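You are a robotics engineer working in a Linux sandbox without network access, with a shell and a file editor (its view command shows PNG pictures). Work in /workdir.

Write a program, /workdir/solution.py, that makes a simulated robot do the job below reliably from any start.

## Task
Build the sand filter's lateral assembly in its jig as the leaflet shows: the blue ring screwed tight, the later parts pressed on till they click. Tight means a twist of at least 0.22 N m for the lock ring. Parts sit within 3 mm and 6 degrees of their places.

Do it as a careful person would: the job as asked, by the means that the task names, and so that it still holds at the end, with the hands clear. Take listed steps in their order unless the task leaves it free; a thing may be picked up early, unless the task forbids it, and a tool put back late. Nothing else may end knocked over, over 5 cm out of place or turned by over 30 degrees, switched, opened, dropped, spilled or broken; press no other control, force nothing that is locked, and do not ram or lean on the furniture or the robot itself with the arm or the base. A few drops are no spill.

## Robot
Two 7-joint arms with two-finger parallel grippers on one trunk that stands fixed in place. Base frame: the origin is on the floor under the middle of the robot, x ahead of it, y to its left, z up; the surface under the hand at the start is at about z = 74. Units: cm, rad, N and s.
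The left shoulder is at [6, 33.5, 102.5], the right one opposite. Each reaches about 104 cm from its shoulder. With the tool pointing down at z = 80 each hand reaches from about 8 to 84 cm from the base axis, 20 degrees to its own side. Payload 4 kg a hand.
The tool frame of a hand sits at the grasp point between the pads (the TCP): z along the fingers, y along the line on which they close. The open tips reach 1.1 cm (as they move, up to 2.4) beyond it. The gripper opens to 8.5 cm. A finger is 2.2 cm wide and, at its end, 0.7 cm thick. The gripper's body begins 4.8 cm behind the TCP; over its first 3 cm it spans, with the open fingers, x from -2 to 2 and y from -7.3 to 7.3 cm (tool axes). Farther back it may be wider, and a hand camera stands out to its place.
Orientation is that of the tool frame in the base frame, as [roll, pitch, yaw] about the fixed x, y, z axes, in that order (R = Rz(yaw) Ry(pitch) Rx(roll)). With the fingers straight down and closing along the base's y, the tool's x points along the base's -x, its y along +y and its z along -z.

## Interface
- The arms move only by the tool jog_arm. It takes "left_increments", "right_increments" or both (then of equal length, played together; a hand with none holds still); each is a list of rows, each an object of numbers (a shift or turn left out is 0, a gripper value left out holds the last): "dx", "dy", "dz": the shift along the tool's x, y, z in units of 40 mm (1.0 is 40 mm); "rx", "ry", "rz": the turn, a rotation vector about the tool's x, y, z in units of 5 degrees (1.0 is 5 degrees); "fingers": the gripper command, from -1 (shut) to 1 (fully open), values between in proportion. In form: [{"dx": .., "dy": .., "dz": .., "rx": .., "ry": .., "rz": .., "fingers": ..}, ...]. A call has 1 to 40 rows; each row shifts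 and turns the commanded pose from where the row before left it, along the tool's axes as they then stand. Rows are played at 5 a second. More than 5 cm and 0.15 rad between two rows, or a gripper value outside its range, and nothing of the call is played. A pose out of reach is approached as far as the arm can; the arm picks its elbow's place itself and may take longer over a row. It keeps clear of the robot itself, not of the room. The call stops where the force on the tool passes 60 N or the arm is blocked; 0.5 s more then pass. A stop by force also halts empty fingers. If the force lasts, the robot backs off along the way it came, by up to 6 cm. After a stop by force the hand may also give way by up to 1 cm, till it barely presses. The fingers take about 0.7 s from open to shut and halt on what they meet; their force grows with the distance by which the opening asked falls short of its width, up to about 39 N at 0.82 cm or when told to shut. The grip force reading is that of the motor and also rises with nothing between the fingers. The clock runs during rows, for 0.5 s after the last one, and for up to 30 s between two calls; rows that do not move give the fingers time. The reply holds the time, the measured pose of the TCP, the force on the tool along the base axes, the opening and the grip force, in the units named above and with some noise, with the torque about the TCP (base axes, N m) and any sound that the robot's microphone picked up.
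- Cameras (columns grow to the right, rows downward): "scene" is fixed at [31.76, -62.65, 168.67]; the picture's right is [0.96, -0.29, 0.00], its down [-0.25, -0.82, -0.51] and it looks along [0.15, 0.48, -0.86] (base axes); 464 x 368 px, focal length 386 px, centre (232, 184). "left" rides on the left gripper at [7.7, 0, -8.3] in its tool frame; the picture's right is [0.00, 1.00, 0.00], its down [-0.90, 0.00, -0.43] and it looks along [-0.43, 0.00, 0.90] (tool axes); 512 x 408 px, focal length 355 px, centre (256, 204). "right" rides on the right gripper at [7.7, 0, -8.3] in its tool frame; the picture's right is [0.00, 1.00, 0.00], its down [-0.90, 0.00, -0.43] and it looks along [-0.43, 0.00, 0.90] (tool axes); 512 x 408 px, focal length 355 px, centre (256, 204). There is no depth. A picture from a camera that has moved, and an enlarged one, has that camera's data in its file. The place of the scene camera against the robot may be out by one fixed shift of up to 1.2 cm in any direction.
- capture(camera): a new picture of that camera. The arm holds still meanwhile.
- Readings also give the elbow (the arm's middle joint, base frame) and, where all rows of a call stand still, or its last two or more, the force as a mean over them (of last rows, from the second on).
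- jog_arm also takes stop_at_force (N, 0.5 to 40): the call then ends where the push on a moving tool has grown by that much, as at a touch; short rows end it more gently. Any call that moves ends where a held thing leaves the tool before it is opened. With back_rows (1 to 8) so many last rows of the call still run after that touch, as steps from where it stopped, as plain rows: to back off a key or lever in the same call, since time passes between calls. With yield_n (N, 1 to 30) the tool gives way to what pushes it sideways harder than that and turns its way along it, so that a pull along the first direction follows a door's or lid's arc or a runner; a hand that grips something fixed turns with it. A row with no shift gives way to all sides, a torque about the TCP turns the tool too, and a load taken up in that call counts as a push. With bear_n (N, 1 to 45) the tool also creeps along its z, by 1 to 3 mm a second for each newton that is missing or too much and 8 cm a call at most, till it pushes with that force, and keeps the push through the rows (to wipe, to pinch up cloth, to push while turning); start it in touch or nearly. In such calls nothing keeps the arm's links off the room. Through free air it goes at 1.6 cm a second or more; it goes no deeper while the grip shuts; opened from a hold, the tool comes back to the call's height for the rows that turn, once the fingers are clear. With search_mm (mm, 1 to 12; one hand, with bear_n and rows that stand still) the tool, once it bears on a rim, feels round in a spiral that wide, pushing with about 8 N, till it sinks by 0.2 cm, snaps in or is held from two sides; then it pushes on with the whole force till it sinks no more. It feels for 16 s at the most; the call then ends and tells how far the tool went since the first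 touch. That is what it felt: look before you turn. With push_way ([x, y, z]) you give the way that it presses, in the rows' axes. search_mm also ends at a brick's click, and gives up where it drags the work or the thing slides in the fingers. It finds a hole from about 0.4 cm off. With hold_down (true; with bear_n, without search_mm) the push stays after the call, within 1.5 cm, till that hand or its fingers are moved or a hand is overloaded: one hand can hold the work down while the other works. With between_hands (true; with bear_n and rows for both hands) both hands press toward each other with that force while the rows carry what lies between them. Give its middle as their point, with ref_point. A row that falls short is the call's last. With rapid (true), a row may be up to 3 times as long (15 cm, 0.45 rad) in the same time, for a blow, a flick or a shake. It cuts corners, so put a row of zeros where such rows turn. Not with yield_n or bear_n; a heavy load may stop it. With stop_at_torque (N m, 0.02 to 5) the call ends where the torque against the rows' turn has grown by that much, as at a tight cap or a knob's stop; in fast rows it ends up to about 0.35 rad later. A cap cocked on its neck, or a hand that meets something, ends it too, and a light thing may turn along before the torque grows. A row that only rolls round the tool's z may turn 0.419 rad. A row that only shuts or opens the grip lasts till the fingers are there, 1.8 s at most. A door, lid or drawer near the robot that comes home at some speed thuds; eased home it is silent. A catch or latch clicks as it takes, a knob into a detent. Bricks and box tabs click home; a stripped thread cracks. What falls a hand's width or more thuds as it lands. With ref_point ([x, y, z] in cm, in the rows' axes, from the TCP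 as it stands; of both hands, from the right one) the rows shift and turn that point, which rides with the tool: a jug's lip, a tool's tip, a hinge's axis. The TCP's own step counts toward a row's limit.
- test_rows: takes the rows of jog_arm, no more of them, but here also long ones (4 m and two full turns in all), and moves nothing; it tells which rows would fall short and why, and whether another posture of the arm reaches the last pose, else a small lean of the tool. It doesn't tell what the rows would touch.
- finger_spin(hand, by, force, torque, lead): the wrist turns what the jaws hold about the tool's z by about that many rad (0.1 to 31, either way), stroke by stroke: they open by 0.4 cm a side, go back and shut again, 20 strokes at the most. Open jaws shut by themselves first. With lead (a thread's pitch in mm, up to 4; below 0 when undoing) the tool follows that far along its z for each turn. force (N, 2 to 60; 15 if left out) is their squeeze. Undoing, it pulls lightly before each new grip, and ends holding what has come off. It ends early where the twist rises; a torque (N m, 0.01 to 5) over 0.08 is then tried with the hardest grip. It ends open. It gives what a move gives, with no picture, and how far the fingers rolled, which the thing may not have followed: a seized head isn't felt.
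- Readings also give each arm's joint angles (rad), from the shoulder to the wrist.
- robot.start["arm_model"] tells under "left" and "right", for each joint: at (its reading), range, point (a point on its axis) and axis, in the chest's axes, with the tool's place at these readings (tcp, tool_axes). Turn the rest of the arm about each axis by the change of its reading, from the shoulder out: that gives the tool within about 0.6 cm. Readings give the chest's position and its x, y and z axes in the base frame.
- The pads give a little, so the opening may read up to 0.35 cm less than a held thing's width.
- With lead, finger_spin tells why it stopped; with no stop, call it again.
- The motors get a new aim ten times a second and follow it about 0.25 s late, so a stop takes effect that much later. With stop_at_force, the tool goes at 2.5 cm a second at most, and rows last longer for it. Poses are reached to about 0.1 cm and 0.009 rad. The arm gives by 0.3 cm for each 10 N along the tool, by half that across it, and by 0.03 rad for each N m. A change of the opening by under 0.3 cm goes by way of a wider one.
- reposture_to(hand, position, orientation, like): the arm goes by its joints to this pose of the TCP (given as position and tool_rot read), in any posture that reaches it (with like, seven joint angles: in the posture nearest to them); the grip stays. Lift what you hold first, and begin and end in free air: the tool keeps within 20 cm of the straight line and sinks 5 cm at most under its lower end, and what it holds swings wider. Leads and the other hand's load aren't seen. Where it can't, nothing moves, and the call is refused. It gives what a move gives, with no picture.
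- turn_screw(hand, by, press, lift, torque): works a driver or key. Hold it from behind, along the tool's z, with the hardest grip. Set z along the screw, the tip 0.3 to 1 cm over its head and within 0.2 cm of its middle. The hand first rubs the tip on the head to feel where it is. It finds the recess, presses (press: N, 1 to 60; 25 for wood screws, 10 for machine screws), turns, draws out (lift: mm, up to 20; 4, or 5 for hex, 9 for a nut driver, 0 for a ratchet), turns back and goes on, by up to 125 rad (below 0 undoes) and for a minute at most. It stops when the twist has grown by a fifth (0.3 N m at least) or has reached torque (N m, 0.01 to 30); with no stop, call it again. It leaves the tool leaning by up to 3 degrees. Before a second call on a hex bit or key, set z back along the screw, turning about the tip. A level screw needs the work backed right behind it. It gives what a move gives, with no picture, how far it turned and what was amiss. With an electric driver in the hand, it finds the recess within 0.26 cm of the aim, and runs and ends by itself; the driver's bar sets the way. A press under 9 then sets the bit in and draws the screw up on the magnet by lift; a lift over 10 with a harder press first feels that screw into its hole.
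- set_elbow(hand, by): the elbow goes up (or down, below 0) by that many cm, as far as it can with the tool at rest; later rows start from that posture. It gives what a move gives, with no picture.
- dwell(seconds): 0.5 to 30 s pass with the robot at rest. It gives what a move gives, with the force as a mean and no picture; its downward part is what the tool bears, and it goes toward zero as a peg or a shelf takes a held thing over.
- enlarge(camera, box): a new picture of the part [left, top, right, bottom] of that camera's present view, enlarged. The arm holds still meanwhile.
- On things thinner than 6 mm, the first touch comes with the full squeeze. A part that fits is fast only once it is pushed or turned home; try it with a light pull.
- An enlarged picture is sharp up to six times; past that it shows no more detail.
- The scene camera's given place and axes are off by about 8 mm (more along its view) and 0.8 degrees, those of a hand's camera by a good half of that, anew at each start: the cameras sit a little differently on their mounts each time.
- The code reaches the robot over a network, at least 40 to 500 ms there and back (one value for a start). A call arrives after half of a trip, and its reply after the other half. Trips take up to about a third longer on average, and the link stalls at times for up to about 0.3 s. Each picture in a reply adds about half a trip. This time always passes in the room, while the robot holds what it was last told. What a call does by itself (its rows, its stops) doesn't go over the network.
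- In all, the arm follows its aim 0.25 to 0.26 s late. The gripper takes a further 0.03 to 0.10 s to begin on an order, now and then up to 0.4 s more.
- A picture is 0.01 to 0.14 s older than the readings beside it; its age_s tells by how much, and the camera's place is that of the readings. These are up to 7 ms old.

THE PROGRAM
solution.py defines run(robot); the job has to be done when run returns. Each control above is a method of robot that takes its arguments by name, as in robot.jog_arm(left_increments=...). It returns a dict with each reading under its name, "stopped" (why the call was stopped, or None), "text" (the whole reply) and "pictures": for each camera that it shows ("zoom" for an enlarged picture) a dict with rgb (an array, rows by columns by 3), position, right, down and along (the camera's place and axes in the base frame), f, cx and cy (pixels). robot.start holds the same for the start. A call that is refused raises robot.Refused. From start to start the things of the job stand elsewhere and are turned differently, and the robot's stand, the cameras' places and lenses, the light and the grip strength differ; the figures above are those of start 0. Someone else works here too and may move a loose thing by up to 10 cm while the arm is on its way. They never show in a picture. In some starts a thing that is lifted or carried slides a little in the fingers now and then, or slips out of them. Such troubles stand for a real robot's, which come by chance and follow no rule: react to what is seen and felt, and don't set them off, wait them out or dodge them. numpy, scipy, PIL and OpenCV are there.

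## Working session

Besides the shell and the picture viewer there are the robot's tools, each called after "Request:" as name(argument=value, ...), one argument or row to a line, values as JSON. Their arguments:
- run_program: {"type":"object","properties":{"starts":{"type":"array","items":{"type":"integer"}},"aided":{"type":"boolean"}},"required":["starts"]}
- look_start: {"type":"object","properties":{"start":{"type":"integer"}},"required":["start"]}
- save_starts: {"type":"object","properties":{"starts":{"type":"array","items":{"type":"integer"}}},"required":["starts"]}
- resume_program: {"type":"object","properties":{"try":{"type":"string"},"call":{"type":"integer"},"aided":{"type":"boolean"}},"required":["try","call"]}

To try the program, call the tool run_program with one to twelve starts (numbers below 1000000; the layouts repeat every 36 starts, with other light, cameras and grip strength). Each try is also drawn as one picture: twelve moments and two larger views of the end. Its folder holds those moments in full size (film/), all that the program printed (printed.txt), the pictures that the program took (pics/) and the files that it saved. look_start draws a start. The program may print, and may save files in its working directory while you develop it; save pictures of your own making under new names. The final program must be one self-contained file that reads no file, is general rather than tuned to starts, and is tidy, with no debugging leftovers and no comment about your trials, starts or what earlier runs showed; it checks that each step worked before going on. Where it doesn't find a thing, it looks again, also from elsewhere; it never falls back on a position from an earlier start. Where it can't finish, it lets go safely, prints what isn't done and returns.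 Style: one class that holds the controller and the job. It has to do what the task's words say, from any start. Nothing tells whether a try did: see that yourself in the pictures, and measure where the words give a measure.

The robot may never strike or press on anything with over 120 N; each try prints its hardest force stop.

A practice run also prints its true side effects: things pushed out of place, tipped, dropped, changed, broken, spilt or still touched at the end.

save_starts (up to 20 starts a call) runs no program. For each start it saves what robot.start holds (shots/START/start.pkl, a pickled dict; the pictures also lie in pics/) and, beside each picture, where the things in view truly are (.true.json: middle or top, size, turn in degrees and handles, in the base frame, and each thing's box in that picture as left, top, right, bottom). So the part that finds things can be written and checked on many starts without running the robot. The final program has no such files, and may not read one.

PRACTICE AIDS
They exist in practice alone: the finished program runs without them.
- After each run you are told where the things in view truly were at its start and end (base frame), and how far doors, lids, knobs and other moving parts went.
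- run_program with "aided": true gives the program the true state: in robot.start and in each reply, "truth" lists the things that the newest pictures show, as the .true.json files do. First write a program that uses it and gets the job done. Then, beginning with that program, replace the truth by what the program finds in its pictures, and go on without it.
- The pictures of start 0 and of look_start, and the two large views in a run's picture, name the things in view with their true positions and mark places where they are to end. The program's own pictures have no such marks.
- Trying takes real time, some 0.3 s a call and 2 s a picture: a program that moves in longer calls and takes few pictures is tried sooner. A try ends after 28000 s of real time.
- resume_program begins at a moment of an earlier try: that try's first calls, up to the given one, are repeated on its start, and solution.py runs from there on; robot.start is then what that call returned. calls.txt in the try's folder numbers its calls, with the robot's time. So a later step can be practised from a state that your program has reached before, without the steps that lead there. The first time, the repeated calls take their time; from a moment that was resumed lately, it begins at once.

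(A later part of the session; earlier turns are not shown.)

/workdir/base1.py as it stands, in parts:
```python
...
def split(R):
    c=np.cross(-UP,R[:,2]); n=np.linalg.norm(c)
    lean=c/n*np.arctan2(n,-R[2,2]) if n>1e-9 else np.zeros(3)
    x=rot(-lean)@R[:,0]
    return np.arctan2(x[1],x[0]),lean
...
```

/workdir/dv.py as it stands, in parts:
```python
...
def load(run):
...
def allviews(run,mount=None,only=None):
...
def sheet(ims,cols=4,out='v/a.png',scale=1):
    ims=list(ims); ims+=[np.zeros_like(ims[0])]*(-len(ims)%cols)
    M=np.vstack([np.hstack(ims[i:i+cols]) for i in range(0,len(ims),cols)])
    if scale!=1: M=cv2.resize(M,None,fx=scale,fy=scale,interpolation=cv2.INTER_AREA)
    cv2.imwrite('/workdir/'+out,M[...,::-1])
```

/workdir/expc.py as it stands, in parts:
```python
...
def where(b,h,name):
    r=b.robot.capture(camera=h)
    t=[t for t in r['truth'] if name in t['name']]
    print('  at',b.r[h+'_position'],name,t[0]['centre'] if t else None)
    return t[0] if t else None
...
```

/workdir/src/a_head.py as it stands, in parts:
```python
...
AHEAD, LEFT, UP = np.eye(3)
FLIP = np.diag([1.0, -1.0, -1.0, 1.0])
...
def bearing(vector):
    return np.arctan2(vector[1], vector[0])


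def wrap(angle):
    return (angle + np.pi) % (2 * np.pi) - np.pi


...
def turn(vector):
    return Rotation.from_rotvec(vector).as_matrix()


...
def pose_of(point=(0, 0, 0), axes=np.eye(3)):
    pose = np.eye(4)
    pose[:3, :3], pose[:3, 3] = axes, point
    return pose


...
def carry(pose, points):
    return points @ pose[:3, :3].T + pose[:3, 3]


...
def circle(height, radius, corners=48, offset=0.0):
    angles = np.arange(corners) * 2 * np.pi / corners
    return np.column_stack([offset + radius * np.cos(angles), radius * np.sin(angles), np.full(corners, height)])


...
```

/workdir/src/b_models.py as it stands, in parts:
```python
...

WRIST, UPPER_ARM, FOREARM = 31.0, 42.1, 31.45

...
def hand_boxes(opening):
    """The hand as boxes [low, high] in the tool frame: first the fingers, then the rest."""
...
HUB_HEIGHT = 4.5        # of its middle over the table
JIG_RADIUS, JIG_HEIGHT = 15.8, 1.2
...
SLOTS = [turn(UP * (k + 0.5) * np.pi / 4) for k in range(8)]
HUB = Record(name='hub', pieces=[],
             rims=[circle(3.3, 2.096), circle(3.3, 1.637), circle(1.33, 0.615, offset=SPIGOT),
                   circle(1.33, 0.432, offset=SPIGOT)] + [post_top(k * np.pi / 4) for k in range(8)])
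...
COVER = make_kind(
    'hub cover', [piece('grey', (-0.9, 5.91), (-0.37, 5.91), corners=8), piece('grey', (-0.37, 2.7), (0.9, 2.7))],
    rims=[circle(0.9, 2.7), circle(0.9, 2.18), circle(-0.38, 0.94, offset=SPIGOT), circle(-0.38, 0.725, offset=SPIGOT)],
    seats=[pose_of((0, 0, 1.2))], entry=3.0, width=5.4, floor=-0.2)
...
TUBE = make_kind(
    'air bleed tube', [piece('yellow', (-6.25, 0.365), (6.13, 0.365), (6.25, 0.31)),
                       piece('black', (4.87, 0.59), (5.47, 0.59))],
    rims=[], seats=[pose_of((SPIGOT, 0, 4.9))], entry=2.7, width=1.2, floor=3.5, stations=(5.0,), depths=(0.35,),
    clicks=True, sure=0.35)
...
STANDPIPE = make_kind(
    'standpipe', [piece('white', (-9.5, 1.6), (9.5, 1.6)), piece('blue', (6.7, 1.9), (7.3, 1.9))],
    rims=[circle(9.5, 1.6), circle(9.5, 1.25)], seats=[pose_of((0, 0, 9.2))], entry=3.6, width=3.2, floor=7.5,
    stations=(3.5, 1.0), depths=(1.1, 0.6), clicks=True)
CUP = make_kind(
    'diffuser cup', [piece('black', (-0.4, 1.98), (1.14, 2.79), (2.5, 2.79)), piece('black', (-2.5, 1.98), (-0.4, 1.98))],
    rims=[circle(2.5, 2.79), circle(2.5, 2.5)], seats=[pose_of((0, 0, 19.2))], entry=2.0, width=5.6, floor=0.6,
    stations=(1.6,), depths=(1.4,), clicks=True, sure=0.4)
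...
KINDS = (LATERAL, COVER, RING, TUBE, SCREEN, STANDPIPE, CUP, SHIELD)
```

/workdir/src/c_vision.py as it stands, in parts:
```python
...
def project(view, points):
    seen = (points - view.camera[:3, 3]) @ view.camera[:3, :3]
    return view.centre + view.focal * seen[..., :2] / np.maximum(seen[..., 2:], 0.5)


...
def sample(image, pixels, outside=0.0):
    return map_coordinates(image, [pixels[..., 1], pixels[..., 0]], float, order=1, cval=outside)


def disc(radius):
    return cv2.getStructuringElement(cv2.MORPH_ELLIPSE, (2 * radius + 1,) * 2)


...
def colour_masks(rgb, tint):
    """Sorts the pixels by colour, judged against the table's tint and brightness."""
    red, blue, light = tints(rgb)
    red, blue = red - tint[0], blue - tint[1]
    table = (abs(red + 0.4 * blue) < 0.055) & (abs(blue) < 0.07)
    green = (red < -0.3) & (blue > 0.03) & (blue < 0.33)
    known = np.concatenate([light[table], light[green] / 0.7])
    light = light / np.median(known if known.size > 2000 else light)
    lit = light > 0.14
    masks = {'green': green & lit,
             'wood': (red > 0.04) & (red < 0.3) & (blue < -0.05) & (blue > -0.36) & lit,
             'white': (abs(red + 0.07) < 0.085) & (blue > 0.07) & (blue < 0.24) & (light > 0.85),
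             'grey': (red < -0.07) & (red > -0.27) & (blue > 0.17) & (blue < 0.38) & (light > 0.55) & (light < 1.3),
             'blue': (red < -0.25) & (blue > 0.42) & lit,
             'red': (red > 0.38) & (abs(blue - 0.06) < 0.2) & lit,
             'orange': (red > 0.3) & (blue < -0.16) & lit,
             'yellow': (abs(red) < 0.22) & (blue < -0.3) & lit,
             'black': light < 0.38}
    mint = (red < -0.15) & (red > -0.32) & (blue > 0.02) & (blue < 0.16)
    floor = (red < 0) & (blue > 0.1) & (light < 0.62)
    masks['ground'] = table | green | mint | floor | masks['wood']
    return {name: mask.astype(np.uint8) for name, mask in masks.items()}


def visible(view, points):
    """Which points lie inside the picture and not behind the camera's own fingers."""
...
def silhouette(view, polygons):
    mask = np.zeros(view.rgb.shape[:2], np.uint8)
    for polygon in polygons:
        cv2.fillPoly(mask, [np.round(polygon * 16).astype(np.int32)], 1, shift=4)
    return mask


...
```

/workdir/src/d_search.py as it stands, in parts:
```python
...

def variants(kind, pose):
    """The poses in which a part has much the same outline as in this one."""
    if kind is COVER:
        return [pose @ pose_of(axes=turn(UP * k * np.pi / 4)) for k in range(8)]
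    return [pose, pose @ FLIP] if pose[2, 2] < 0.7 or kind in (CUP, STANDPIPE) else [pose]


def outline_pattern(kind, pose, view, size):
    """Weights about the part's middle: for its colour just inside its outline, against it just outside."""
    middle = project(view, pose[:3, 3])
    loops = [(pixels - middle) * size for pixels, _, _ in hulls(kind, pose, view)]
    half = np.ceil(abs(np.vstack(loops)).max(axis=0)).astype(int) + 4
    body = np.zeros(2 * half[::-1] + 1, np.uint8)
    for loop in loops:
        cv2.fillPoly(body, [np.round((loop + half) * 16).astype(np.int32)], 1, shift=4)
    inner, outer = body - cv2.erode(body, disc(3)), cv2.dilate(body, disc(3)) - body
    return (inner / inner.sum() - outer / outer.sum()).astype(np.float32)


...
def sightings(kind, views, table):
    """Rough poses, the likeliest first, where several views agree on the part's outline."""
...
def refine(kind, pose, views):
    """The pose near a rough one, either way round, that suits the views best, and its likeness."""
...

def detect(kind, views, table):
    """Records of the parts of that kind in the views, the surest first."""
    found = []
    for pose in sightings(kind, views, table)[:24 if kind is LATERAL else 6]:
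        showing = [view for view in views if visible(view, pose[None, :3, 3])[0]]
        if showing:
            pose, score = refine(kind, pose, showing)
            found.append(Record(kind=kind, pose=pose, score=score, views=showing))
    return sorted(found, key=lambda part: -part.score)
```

View /workdir/v/a.png

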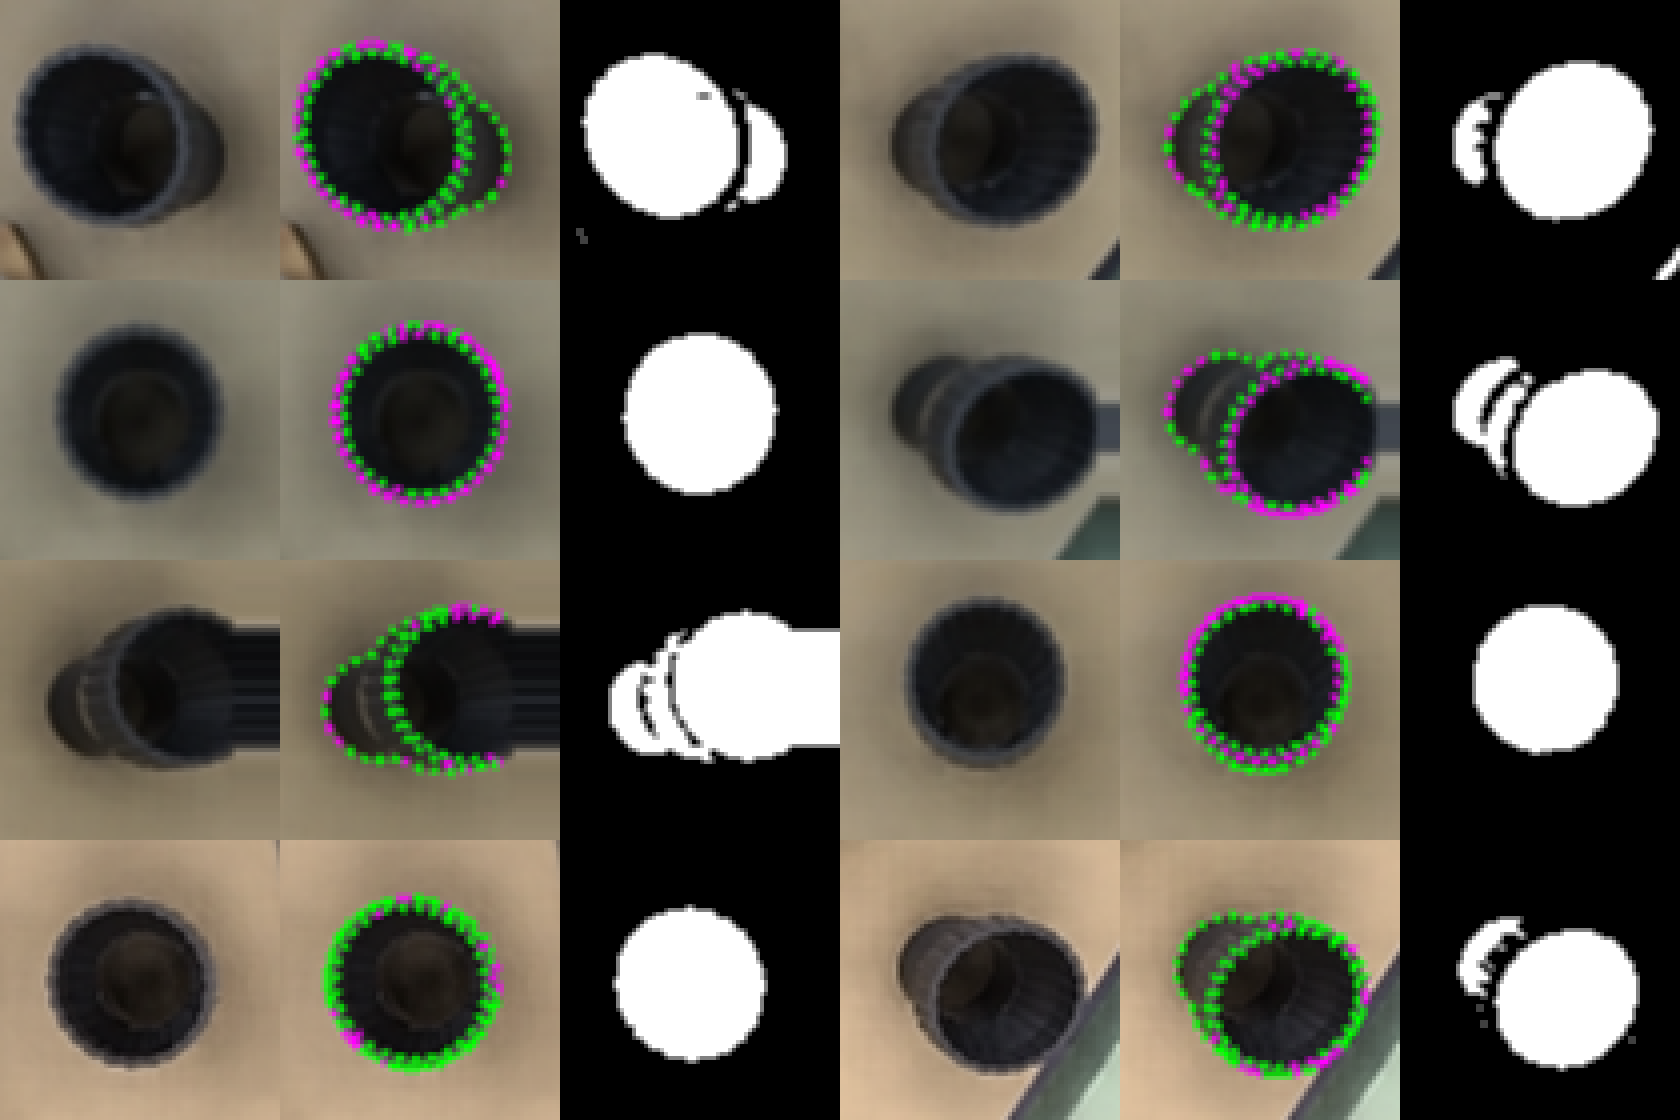

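```bash
cd /workdir && python3 - <<'E'
s=open('src/c_vision.py').read()
s=s.replace("""             'black': light < 0.38}
""","""             'black': (light < 0.43) | (light < 0.68) & (blue > 0.08) & (red > -0.3),
             'table': table & (light > 0.6) & (light < 1.3)}
""")
s=s.replace("""    floor = (red < 0) & (blue > 0.1) & (light < 0.62)
    masks['ground'] = table | green | mint | floor | masks['wood']
""","""    masks['ground'] = table & (light < 1.35) | green | mint | masks['black'] | masks['wood']
""")
open('src/c_vision.py','w').write(s)
s=open('src/d_search.py').read()
a=s.index("def variants"); b=s.index("def outline_pattern")
s=s[:a]+'''def variants(kind, pose):
    """The poses in which a part has much the same outline as in this one."""
    if kind is COVER:
        return [pose @ pose_of(axes=turn(UP * k * np.pi / 4)) for k in range(8)]
    poses = [pose, pose @ FLIP] if pose[2, 2] < 0.7 or kind in (CUP, STANDPIPE) else [pose]
    if kind is TUBE:
        poses = [other @ pose_of(UP * slide) for other in poses for slide in (0, -1, 1)]
    return poses


'''+s[b:]
a=s.index("def detect")
s=s[:a]+'''def spine(part):
    length = max(part.kind.half_length - part.kind.radius, 0)
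    return carry(part.pose, np.outer(np.linspace(-length, length, 15), UP))


def separation(part, other):
    """Roughly the free space between two parts; below zero they overlap."""
    return np.linalg.norm(spine(part)[:, None] - spine(other), axis=2).min() - part.kind.radius - other.kind.radius


def showing(views, pose):
    return [view for view in views if visible(view, pose[None, :3, 3])[0]]


def detect(kind, views, table, known, count):
    """Up to count parts of that kind in the views, besides the known parts."""
    def distinct(part, others):
        return all(separation(part, other) > -1.2 for other in others if other.kind.colour == kind.colour)

    found = []
    for pose in sightings(kind, views, table)[:6 + 3 * len(kind.seats)]:
        part, seen = Record(kind=kind, pose=pose, shunned=[]), showing(views, pose)
        if seen and distinct(part, known + [other for other in found if other.score > 0.85]):
            part.pose, part.score = refine(kind, pose, seen)
            found.append(part)
    kept = []
    for part in sorted(found, key=lambda part: -part.score):
        if part.score > kind.sure and distinct(part, known + kept):
            kept.append(part)
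    return kept[:count]


'''
open('src/d_search.py','w').write(s)
E
cat > t6.py <<'E'
from dv import *
C=pickle.load(open('cals.pkl','rb'))
KEY={'lateral':'slotted','hub cover':'cover','lock ring':'lock ring','air bleed tube':'bleed tube','bleed screen':'screen','standpipe':'standpipe','diffuser cup':'cup','sand shield':'shield'}
for k in KINDS: k.sure=0.2
for run in sys.argv[1:] or sorted(C):
    V=[v for v in allviews(run,C[run]['mount']) if not v.zoom]; t0=time.time(); print(run); known=[]; line=''
    for kind in KINDS[::-1]:
        T=[t for t in C[run]['truth'] if KEY[kind.name] in t['name']]; F=detect(kind,V,74.,known,20); o=[]; known+=F[:len(kind.seats)]
        for f in F:
            e=[f.pose[:3,3]-t['centre'] for t in T]; i=np.argmin([np.linalg.norm(x) for x in e]) if T else None
            if T and np.linalg.norm(e[i])<1.5:
                d=round(np.degrees(wrap(bearing(f.pose[:3,2])-np.radians(T[i]['yaw'])))) if f.pose[2,2]<.7 else (round(np.degrees(wrap(bearing(f.pose[:3,0])-np.radians(T[i]['yaw']-90)))) if kind is COVER else np.degrees(np.arccos(f.pose[2,2])))
                o.append(f"{f.score:.2f}"+(f"[{np.linalg.norm(e[i][:2]):.2f} {e[i][2]:+.2f} {d:.0f}]" if np.linalg.norm(e[i])>.25 or abs(d)>3 else ''))
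            else: o.append(f"{f.score:.2f}X({f.pose[0,3]:.0f},{f.pose[1,3]:.0f},{f.pose[2,3]:.0f})")
        line+=f" | {kind.name.split()[-1]} "+' '.join(o)
    print(line,'  t',round(time.time()-t0,1))
    pickle.dump([(k.kind.name,k.pose) for k in known],open(f'v/parts_{run}.pkl','wb'))
E
export OMP_NUM_THREADS=1 OPENBLAS_NUM_THREADS=1
(python3 t6.py 015_start2 015_start8 015_start16 016_start0 016_start4 > v/o1.txt 2>&1 &) ; python3 t6.py 016_start9 016_start10 016_start11 016_start14 016_start15 016_start17 > v/o2.txt 2>&1; sleep 3; cat v/o1.txt v/o2.txt
```

```text
015_start2
 | shield 0.91[0.17 -0.31 1] | cup 0.57[0.17 -0.99 1] 0.29X(37,80,77) 0.25X(63,74,77) 0.25X(37,-81,77) | standpipe 0.72 0.53X(88,3,76) 0.29X(55,62,76) | screen 0.69[0.07 +0.30 1] 0.26X(47,57,75) 0.24X(48,57,76) | tube 0.68 0.34X(74,-29,80) 0.29X(65,64,79) | ring 0.81[0.11 -0.36 2] 0.28X(53,76,75) | cover 0.70 | lateral 0.98 0.95 0.93 0.93 0.91[0.15 -0.23 0] 0.88[0.22 -0.33 0] 0.82 0.72[0.10 -0.24 0] 0.45X(88,3,75) 0.45X(2,-35,75) 0.44X(88,-13,76) 0.35X(2,35,75)   t 21.6
015_start8
 | shield 0.76 | cup 0.57 0.36X(68,-77,77) | standpipe 0.86[0.16 -0.11 101] 0.47X(62,38,84) 0.28X(77,22,75) | screen 0.44X(37,73,76) 0.41X(53,78,75) | tube 0.62 0.51[0.23 -0.94 1] | ring 0.93 | cover 0.81 | lateral 1.00 0.99 0.97 0.96 0.95 0.95[0.18 +0.18 0] 0.94 0.91 0.48X(42,-79,75) 0.44X(100,32,75) 0.42X(78,33,76) 0.40X(74,2,75) 0.35X(77,27,75) 0.30X(76,13,75) 0.24X(46,69,75)   t 17.6
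015_start16
 | shield 0.94 | cup 0.67[0.07 -0.27 1] | standpipe 0.75 0.46X(91,10,77) | screen 0.74 0.24X(53,62,76) | tube 0.81 0.80 0.54[0.09 -1.07 1] 0.53X(62,64,79) 0.41X(59,63,80) 0.28X(70,76,75) 0.26X(69,68,79) | ring 0.95 | cover 0.81 | lateral 0.99 0.98 0.96 0.95 0.94 0.92 0.92 0.90 0.76X(92,-16,79) 0.71X(94,-16,76) 0.54X(61,65,75) 0.39X(2,35,75) 0.37X(91,15,76) 0.28X(-1,30,76)   t 18.7
016_start0
 | shield 0.81 | cup 0.34 0.22X(55,75,76) 0.22X(99,23,77) | standpipe 0.83 0.32X(99,-29,76) 0.28X(45,64,76) | screen 0.78 0.35X(54,59,78) 0.32X(37,58,75) | tube 0.57 0.55 0.43[0.18 -0.59 1] 0.25X(55,63,81) | ring 0.79 | cover 0.85 | lateral 0.98 0.97 0.95 0.93[0.11 +0.32 -2] 0.93 0.91 0.85 0.85 0.40X(78,-11,75) 0.35X(77,21,76) 0.31X(99,-22,76) 0.25X(78,-2,74) 0.25X(77,14,75)   t 29.3
016_start4
 | shield 0.79 | cup 0.60 | standpipe 0.78 0.32X(72,18,75) | screen 0.80 0.47X(49,65,75) 0.40X(32,62,76) | tube 0.56 0.38[0.18 -1.45 3] 0.38X(49,69,81) 0.35X(49,67,81) | ring 0.81 | cover 0.78 0.40X(45,-0,77) | lateral 0.98 0.97 0.96 0.95 0.94 0.93 0.89 0.87 0.49X(74,-9,75) 0.31X(71,22,75) 0.28X(95,-12,75) 0.23X(5,-34,75)   t 32.1
016_start9
 | shield 0.90 | cup 0.65 0.38X(96,33,77) 0.23X(27,76,77) 0.22X(28,-76,77) | standpipe 0.93 0.56X(45,75,76) 0.44X(100,-20,76) 0.28X(77,2,76) | screen 0.75 0.42X(37,67,76) | tube 0.76 0.75 0.56[0.03 -0.54 1] 0.49[0.09 -0.83 1] 0.46X(54,74,80) 0.38X(54,75,79) | ring 0.98 | cover 0.85 0.41X(50,5,77) | lateral 0.99 0.98 0.97 0.96[0.11 +0.23 0] 0.96 0.94 0.94 0.93 0.47X(76,-2,75) 0.42X(77,29,75) 0.35X(76,8,76) 0.29X(100,-20,75) 0.26X(46,72,74) 0.22X(102,29,75)   t 22.4
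016_start10
 | shield 0.75 | cup 0.63 0.33X(103,35,77) 0.26X(32,-76,77) 0.26X(32,75,77) | standpipe 0.95[0.05 +0.08 -90] 0.30X(83,3,76) | screen 0.70 0.40X(43,67,76) | tube 0.64 0.62 0.58[0.12 +0.32 1] 0.21X(52,69,81) | ring 0.93 | cover 0.84 | lateral 0.98 0.95 0.95 0.94 0.94 0.94 0.93 0.91 0.48X(83,-1,75) 0.46X(92,-5,75) 0.36X(82,23,75) 0.32X(82,8,75)   t 20.4
016_start11
 | shield 0.93 | cup 0.70X(54,77,77) 0.65 0.34X(65,74,77) 0.21X(37,-77,77) | standpipe 0.85 0.40X(93,18,77) 0.30X(85,2,76) | screen 0.77 0.45X(64,61,75) 0.43X(47,57,75) 0.30X(48,57,76) | tube 0.64 0.63 0.38X(64,65,79) 0.37X(64,63,79) 0.27X(55,57,81) 0.25X(55,63,74) | ring 0.99 0.28X(54,77,75) | cover 0.82 0.30X(60,-6,76) | lateral 0.98 0.97 0.97 0.97 0.96 0.95 0.93 0.86 0.49X(56,60,75) 0.47X(85,-18,76) 0.42X(89,18,76) 0.34X(85,-8,75) 0.31X(86,7,75) 0.29X(98,15,75)   t 25.0
016_start14
 | shield 0.87 | cup 0.33 0.26X(32,-77,77) 0.21X(32,75,77) | standpipe 0.85[0.08 -0.05 -93] 0.31X(80,16,75) | screen 0.69 0.42X(59,59,79) 0.36X(42,58,75) | tube 0.54 0.53X(79,-23,84) 0.45X(52,58,81) 0.37X(49,58,80) 0.34X(49,57,82) 0.27X(59,63,80) | ring 0.96 | cover 0.82 | lateral 0.97 0.96 0.94 0.91 0.89 0.89 0.88 0.73[0.20 -0.19 0] 0.49X(105,-35,75) 0.42X(82,-11,76) 0.35X(80,20,75)   t 30.0
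016_start15
 | shield 0.83 | cup 0.83 0.23X(32,77,77) 0.21X(32,-76,77) | standpipe 0.88[0.04 +0.05 -90] 0.34X(83,15,75) 0.28X(83,-7,75) | screen 0.82 0.29X(42,67,76) | tube 0.74 0.53[0.09 -0.74 0] 0.43X(59,73,81) 0.32[0.49 -1.18 1] 0.28X(60,70,81) 0.20X(60,68,83) | ring 0.95 | cover 0.80 | lateral 1.00 0.98 0.98 0.97 0.96 0.96 0.95 0.95 0.48X(104,36,75) 0.37X(82,20,75) 0.35X(82,-11,76)   t 29.8
016_start17
 | shield 0.75 | cup 0.51 0.43X(70,-74,77) 0.23X(28,-75,77) 0.22X(27,76,77) | standpipe 0.75 0.31X(78,26,75) 0.23X(76,4,76) | screen 0.63 0.44X(37,72,76) 0.29X(54,74,77) | tube 0.55[0.15 -0.33 0] 0.55[0.16 -0.27 0] 0.52[0.06 -0.32 2] 0.28[0.54 -0.24 1] | ring 0.82 | cover 0.76 | lateral 0.95 0.94 0.93 0.91 0.91 0.90 0.87 0.78[0.29 +0.45 -2] 0.42X(103,26,75) 0.42X(78,30,75) 0.41X(75,-1,75) 0.25X(42,-78,76)   t 26.9
```

```bash
cd /workdir && cat > src/d_terrain.py <<'E'
# ---------------------------------------------------------------- obstacles

CELL, MAP_CORNER, MAP_SHAPE = 0.25, np.array([5.0, -85.0]), (440, 680)
BOARD_HEIGHT, TALLEST = 1.0, 28


def map_index(points):
    index = np.clip(np.round((points[..., :2] - MAP_CORNER) / CELL).astype(int), 0, np.array(MAP_SHAPE) - 1)
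    return index[..., 0], index[..., 1]


def footprint(points):
    corners = cv2.convexHull(((points[:, :2] - MAP_CORNER)[:, ::-1] / CELL).astype(np.float32))
    return cv2.fillConvexPoly(np.zeros(MAP_SHAPE, np.uint8), np.round(corners * 16).astype(np.int32), 1, shift=4)


def stamp(heights, points):
    """Raises the map to the highest of the points, all over their hull."""
    np.maximum(heights, np.float32(points[:, 2].max()), out=heights, where=footprint(points) > 0)


def jig_bodies(hub):
    """The corners of the jig's disc and cradles and of the hub's posts, spigot and tube."""
    cradle = np.array(list(product((12.8, 13.8), (-2.0, 2.0), (-1.6,))))
    bodies = [circle(JIG_HEIGHT - HUB_HEIGHT, JIG_RADIUS), np.vstack(HUB.rims[4:]), HUB.rims[2], HUB.rims[0]]
    return [carry(hub, body) for body in bodies + [cradle @ slot.T for slot in SLOTS]]


def strange_things(view, hub, parts):
    """The pixels that show neither table, boards and floor nor the jig, a known part or the fingers."""
    bodies = [np.vstack(jig_bodies(hub))] + [carry(part.pose, part.kind.points) for part in parts]
    bodies += [carry(view.tool, np.array(list(product(*box.T)))) for box in hand_boxes(view.opening)[:6]]
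    ahead = [body for body in bodies if np.all((body - view.camera[:3, 3]) @ view.camera[:3, 2] > 1)]
    known = silhouette(view, [cv2.convexHull(project(view, body).astype(np.float32)) for body in ahead])
    strange = cv2.morphologyEx(1 - (view.masks['ground'] | cv2.dilate(known, disc(2))), cv2.MORPH_OPEN, disc(2))
    strange = cv2.morphologyEx(strange, cv2.MORPH_CLOSE, disc(6))
    return cv2.drawContours(strange, cv2.findContours(strange, cv2.RETR_EXTERNAL, cv2.CHAIN_APPROX_SIMPLE)[0], -1, 1, -1)


def share_shown(views, masks, points):
    """In what share of the views that show a point it lies on their mask; nan where none shows it."""
    shown = np.array([visible(view, points) for view in views])
    hits = np.array([sample(mask, project(view, points)) for view, mask in zip(views, masks)])
    return np.sum(hits * shown, axis=0) / np.where(shown.any(axis=0), shown.sum(axis=0), np.nan)


def map_table(views, hub, parts):
    """Maps of the heights of all but the parts, and of where the table is bare.

    A strange thing counts as solid from the table up to where some view looks past it.
    """
    table = hub[2, 3] - HUB_HEIGHT
    index = np.indices(MAP_SHAPE)[:, ::2, ::2]
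    spots = np.column_stack([index.reshape(2, -1).T * CELL + MAP_CORNER, np.full(index[0].size, table)])
    strange = [strange_things(view, hub, parts) for view in views]
    wood, bare = (share_shown(views, [view.masks[name] for view in views], spots) > 0.45 for name in ('wood', 'table'))
    rises, solid = np.zeros(len(spots)), share_shown(views, strange, spots) > 0.9
    for rise in range(1, TALLEST):
        rises[solid] = rise
        solid[solid] = ~(share_shown(views, strange, spots[solid] + UP * rise) < 0.9)
    wood, bare, rises = (cv2.resize(image.reshape(index[0].shape).astype(np.float32), MAP_SHAPE[::-1],
                                    interpolation=cv2.INTER_NEAREST) for image in (wood, bare, rises))
    wood = cv2.morphologyEx(wood, cv2.MORPH_OPEN, disc(2))
    heights = np.maximum(cv2.morphologyEx(rises, cv2.MORPH_OPEN, disc(1)), wood * BOARD_HEIGHT) + np.float32(table)
    for body in jig_bodies(hub):
        stamp(heights, body)
    return heights, cv2.morphologyEx(bare, cv2.MORPH_CLOSE, disc(2)) > 0


def with_parts(heights, parts):
    """The map with these parts on it, also widened by several margins."""
    heights = heights.copy()
    for part in parts:
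        for body in part.kind.pieces:
            stamp(heights, carry(part.pose, body.points))
    return Record(exact=heights, close=cv2.dilate(heights, disc(2)), wide=cv2.dilate(heights, disc(9)))


def box_points(boxes, spacing):
    """Points all over the surfaces of the boxes."""
    points = []
    for low, high in boxes:
        axes = [np.linspace(a, b, int(np.ceil((b - a) / spacing)) + 1) for a, b in zip(low, high)]
        lattice = np.array(list(product(*axes)))
        points.append(lattice[np.any((lattice == low) | (lattice == high), axis=1)])
    return np.vstack(points)


def sinking(heights, poses, points):
    """For each pose, how deep the deepest of the points that ride on it lies in the map."""
    moved = points @ poses[:, :3, :3].transpose(0, 2, 1) + poses[:, None, :3, 3]
    return np.max(heights[map_index(moved)] - moved[..., 2], axis=1)


def crowding(ground, poses, width):
    """For each pose of a hand about a part of that width: 0 with room to spare, 10 and more if it touches."""
    boxes = hand_boxes(width + FINGER_PLAY)
    fingers = np.vstack([box_points(boxes[[0, 1, 2, 3]], 0.75), box_points(hand_boxes(width)[:2], 1.2)])
    body = box_points(boxes[4:], 1.6)
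    touch = np.maximum(sinking(ground.exact, poses, fingers) + 0.15, sinking(ground.close, poses, body) + 0.3)
    near = np.maximum(sinking(ground.close, poses, fingers) + 0.3, sinking(ground.wide, poses, body) + 1.0)
    return 10 * (touch > 0) + 5 * np.clip(touch, 0, 4) + 2 * np.clip(near, 0, 1)


E
sed -i 's/^WRIST, UPPER_ARM, FOREARM = 31.0, 42.1, 31.45/WRIST, UPPER_ARM, FOREARM = 31.0, 42.1, 31.45\nFINGER_PLAY = 1.3       # by so much the fingers open wider than the part that they take/' src/b_models.py
cat > t9.py <<'E'
from dv import *
C=pickle.load(open('cals.pkl','rb')); K={k.name:k for k in KINDS}; ims=[]
for run in sys.argv[1:]:
    V=[v for v in allviews(run,C[run]['mount']) if not v.zoom]; t0=time.time()
    parts=[Record(kind=K[n],pose=p) for n,p in pickle.load(open(f'v/parts_{run}.pkl','rb'))]
    H,bare=map_table(V,C[run]['hub']['left'],parts); t1=time.time(); G=with_parts(H,parts); print(run,t1-t0,time.time()-t1)
    im=cv2.applyColorMap(np.clip(np.sqrt((G.exact-73.9).clip(0)/28)*255,0,255).astype(np.uint8),cv2.COLORMAP_JET)[...,::-1].copy()
    im[bare&(G.exact<74.2)]=(200,190,160); ims.append(im[::-1,::-1])
sheet(ims,3,scale=.9)
E
python3 t9.py 015_start8 016_start0 016_start4 016_start10 016_start14 016_start15 015_start16 016_start11 016_start17
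```

```text
015_start8 6.298382759094238 0.02972412109375
016_start0 6.1104583740234375 0.0291290283203125
016_start4 6.861687183380127 0.033905982971191406
016_start10 5.813288688659668 0.030675888061523438
016_start14 5.837079048156738 0.03428149223327637
016_start15 5.804141044616699 0.03511381149291992
015_start16 4.7433319091796875 0.1193840503692627
016_start11 5.430394887924194 0.029638290405273438
016_start17 5.632370471954346 0.0312800407409668
```

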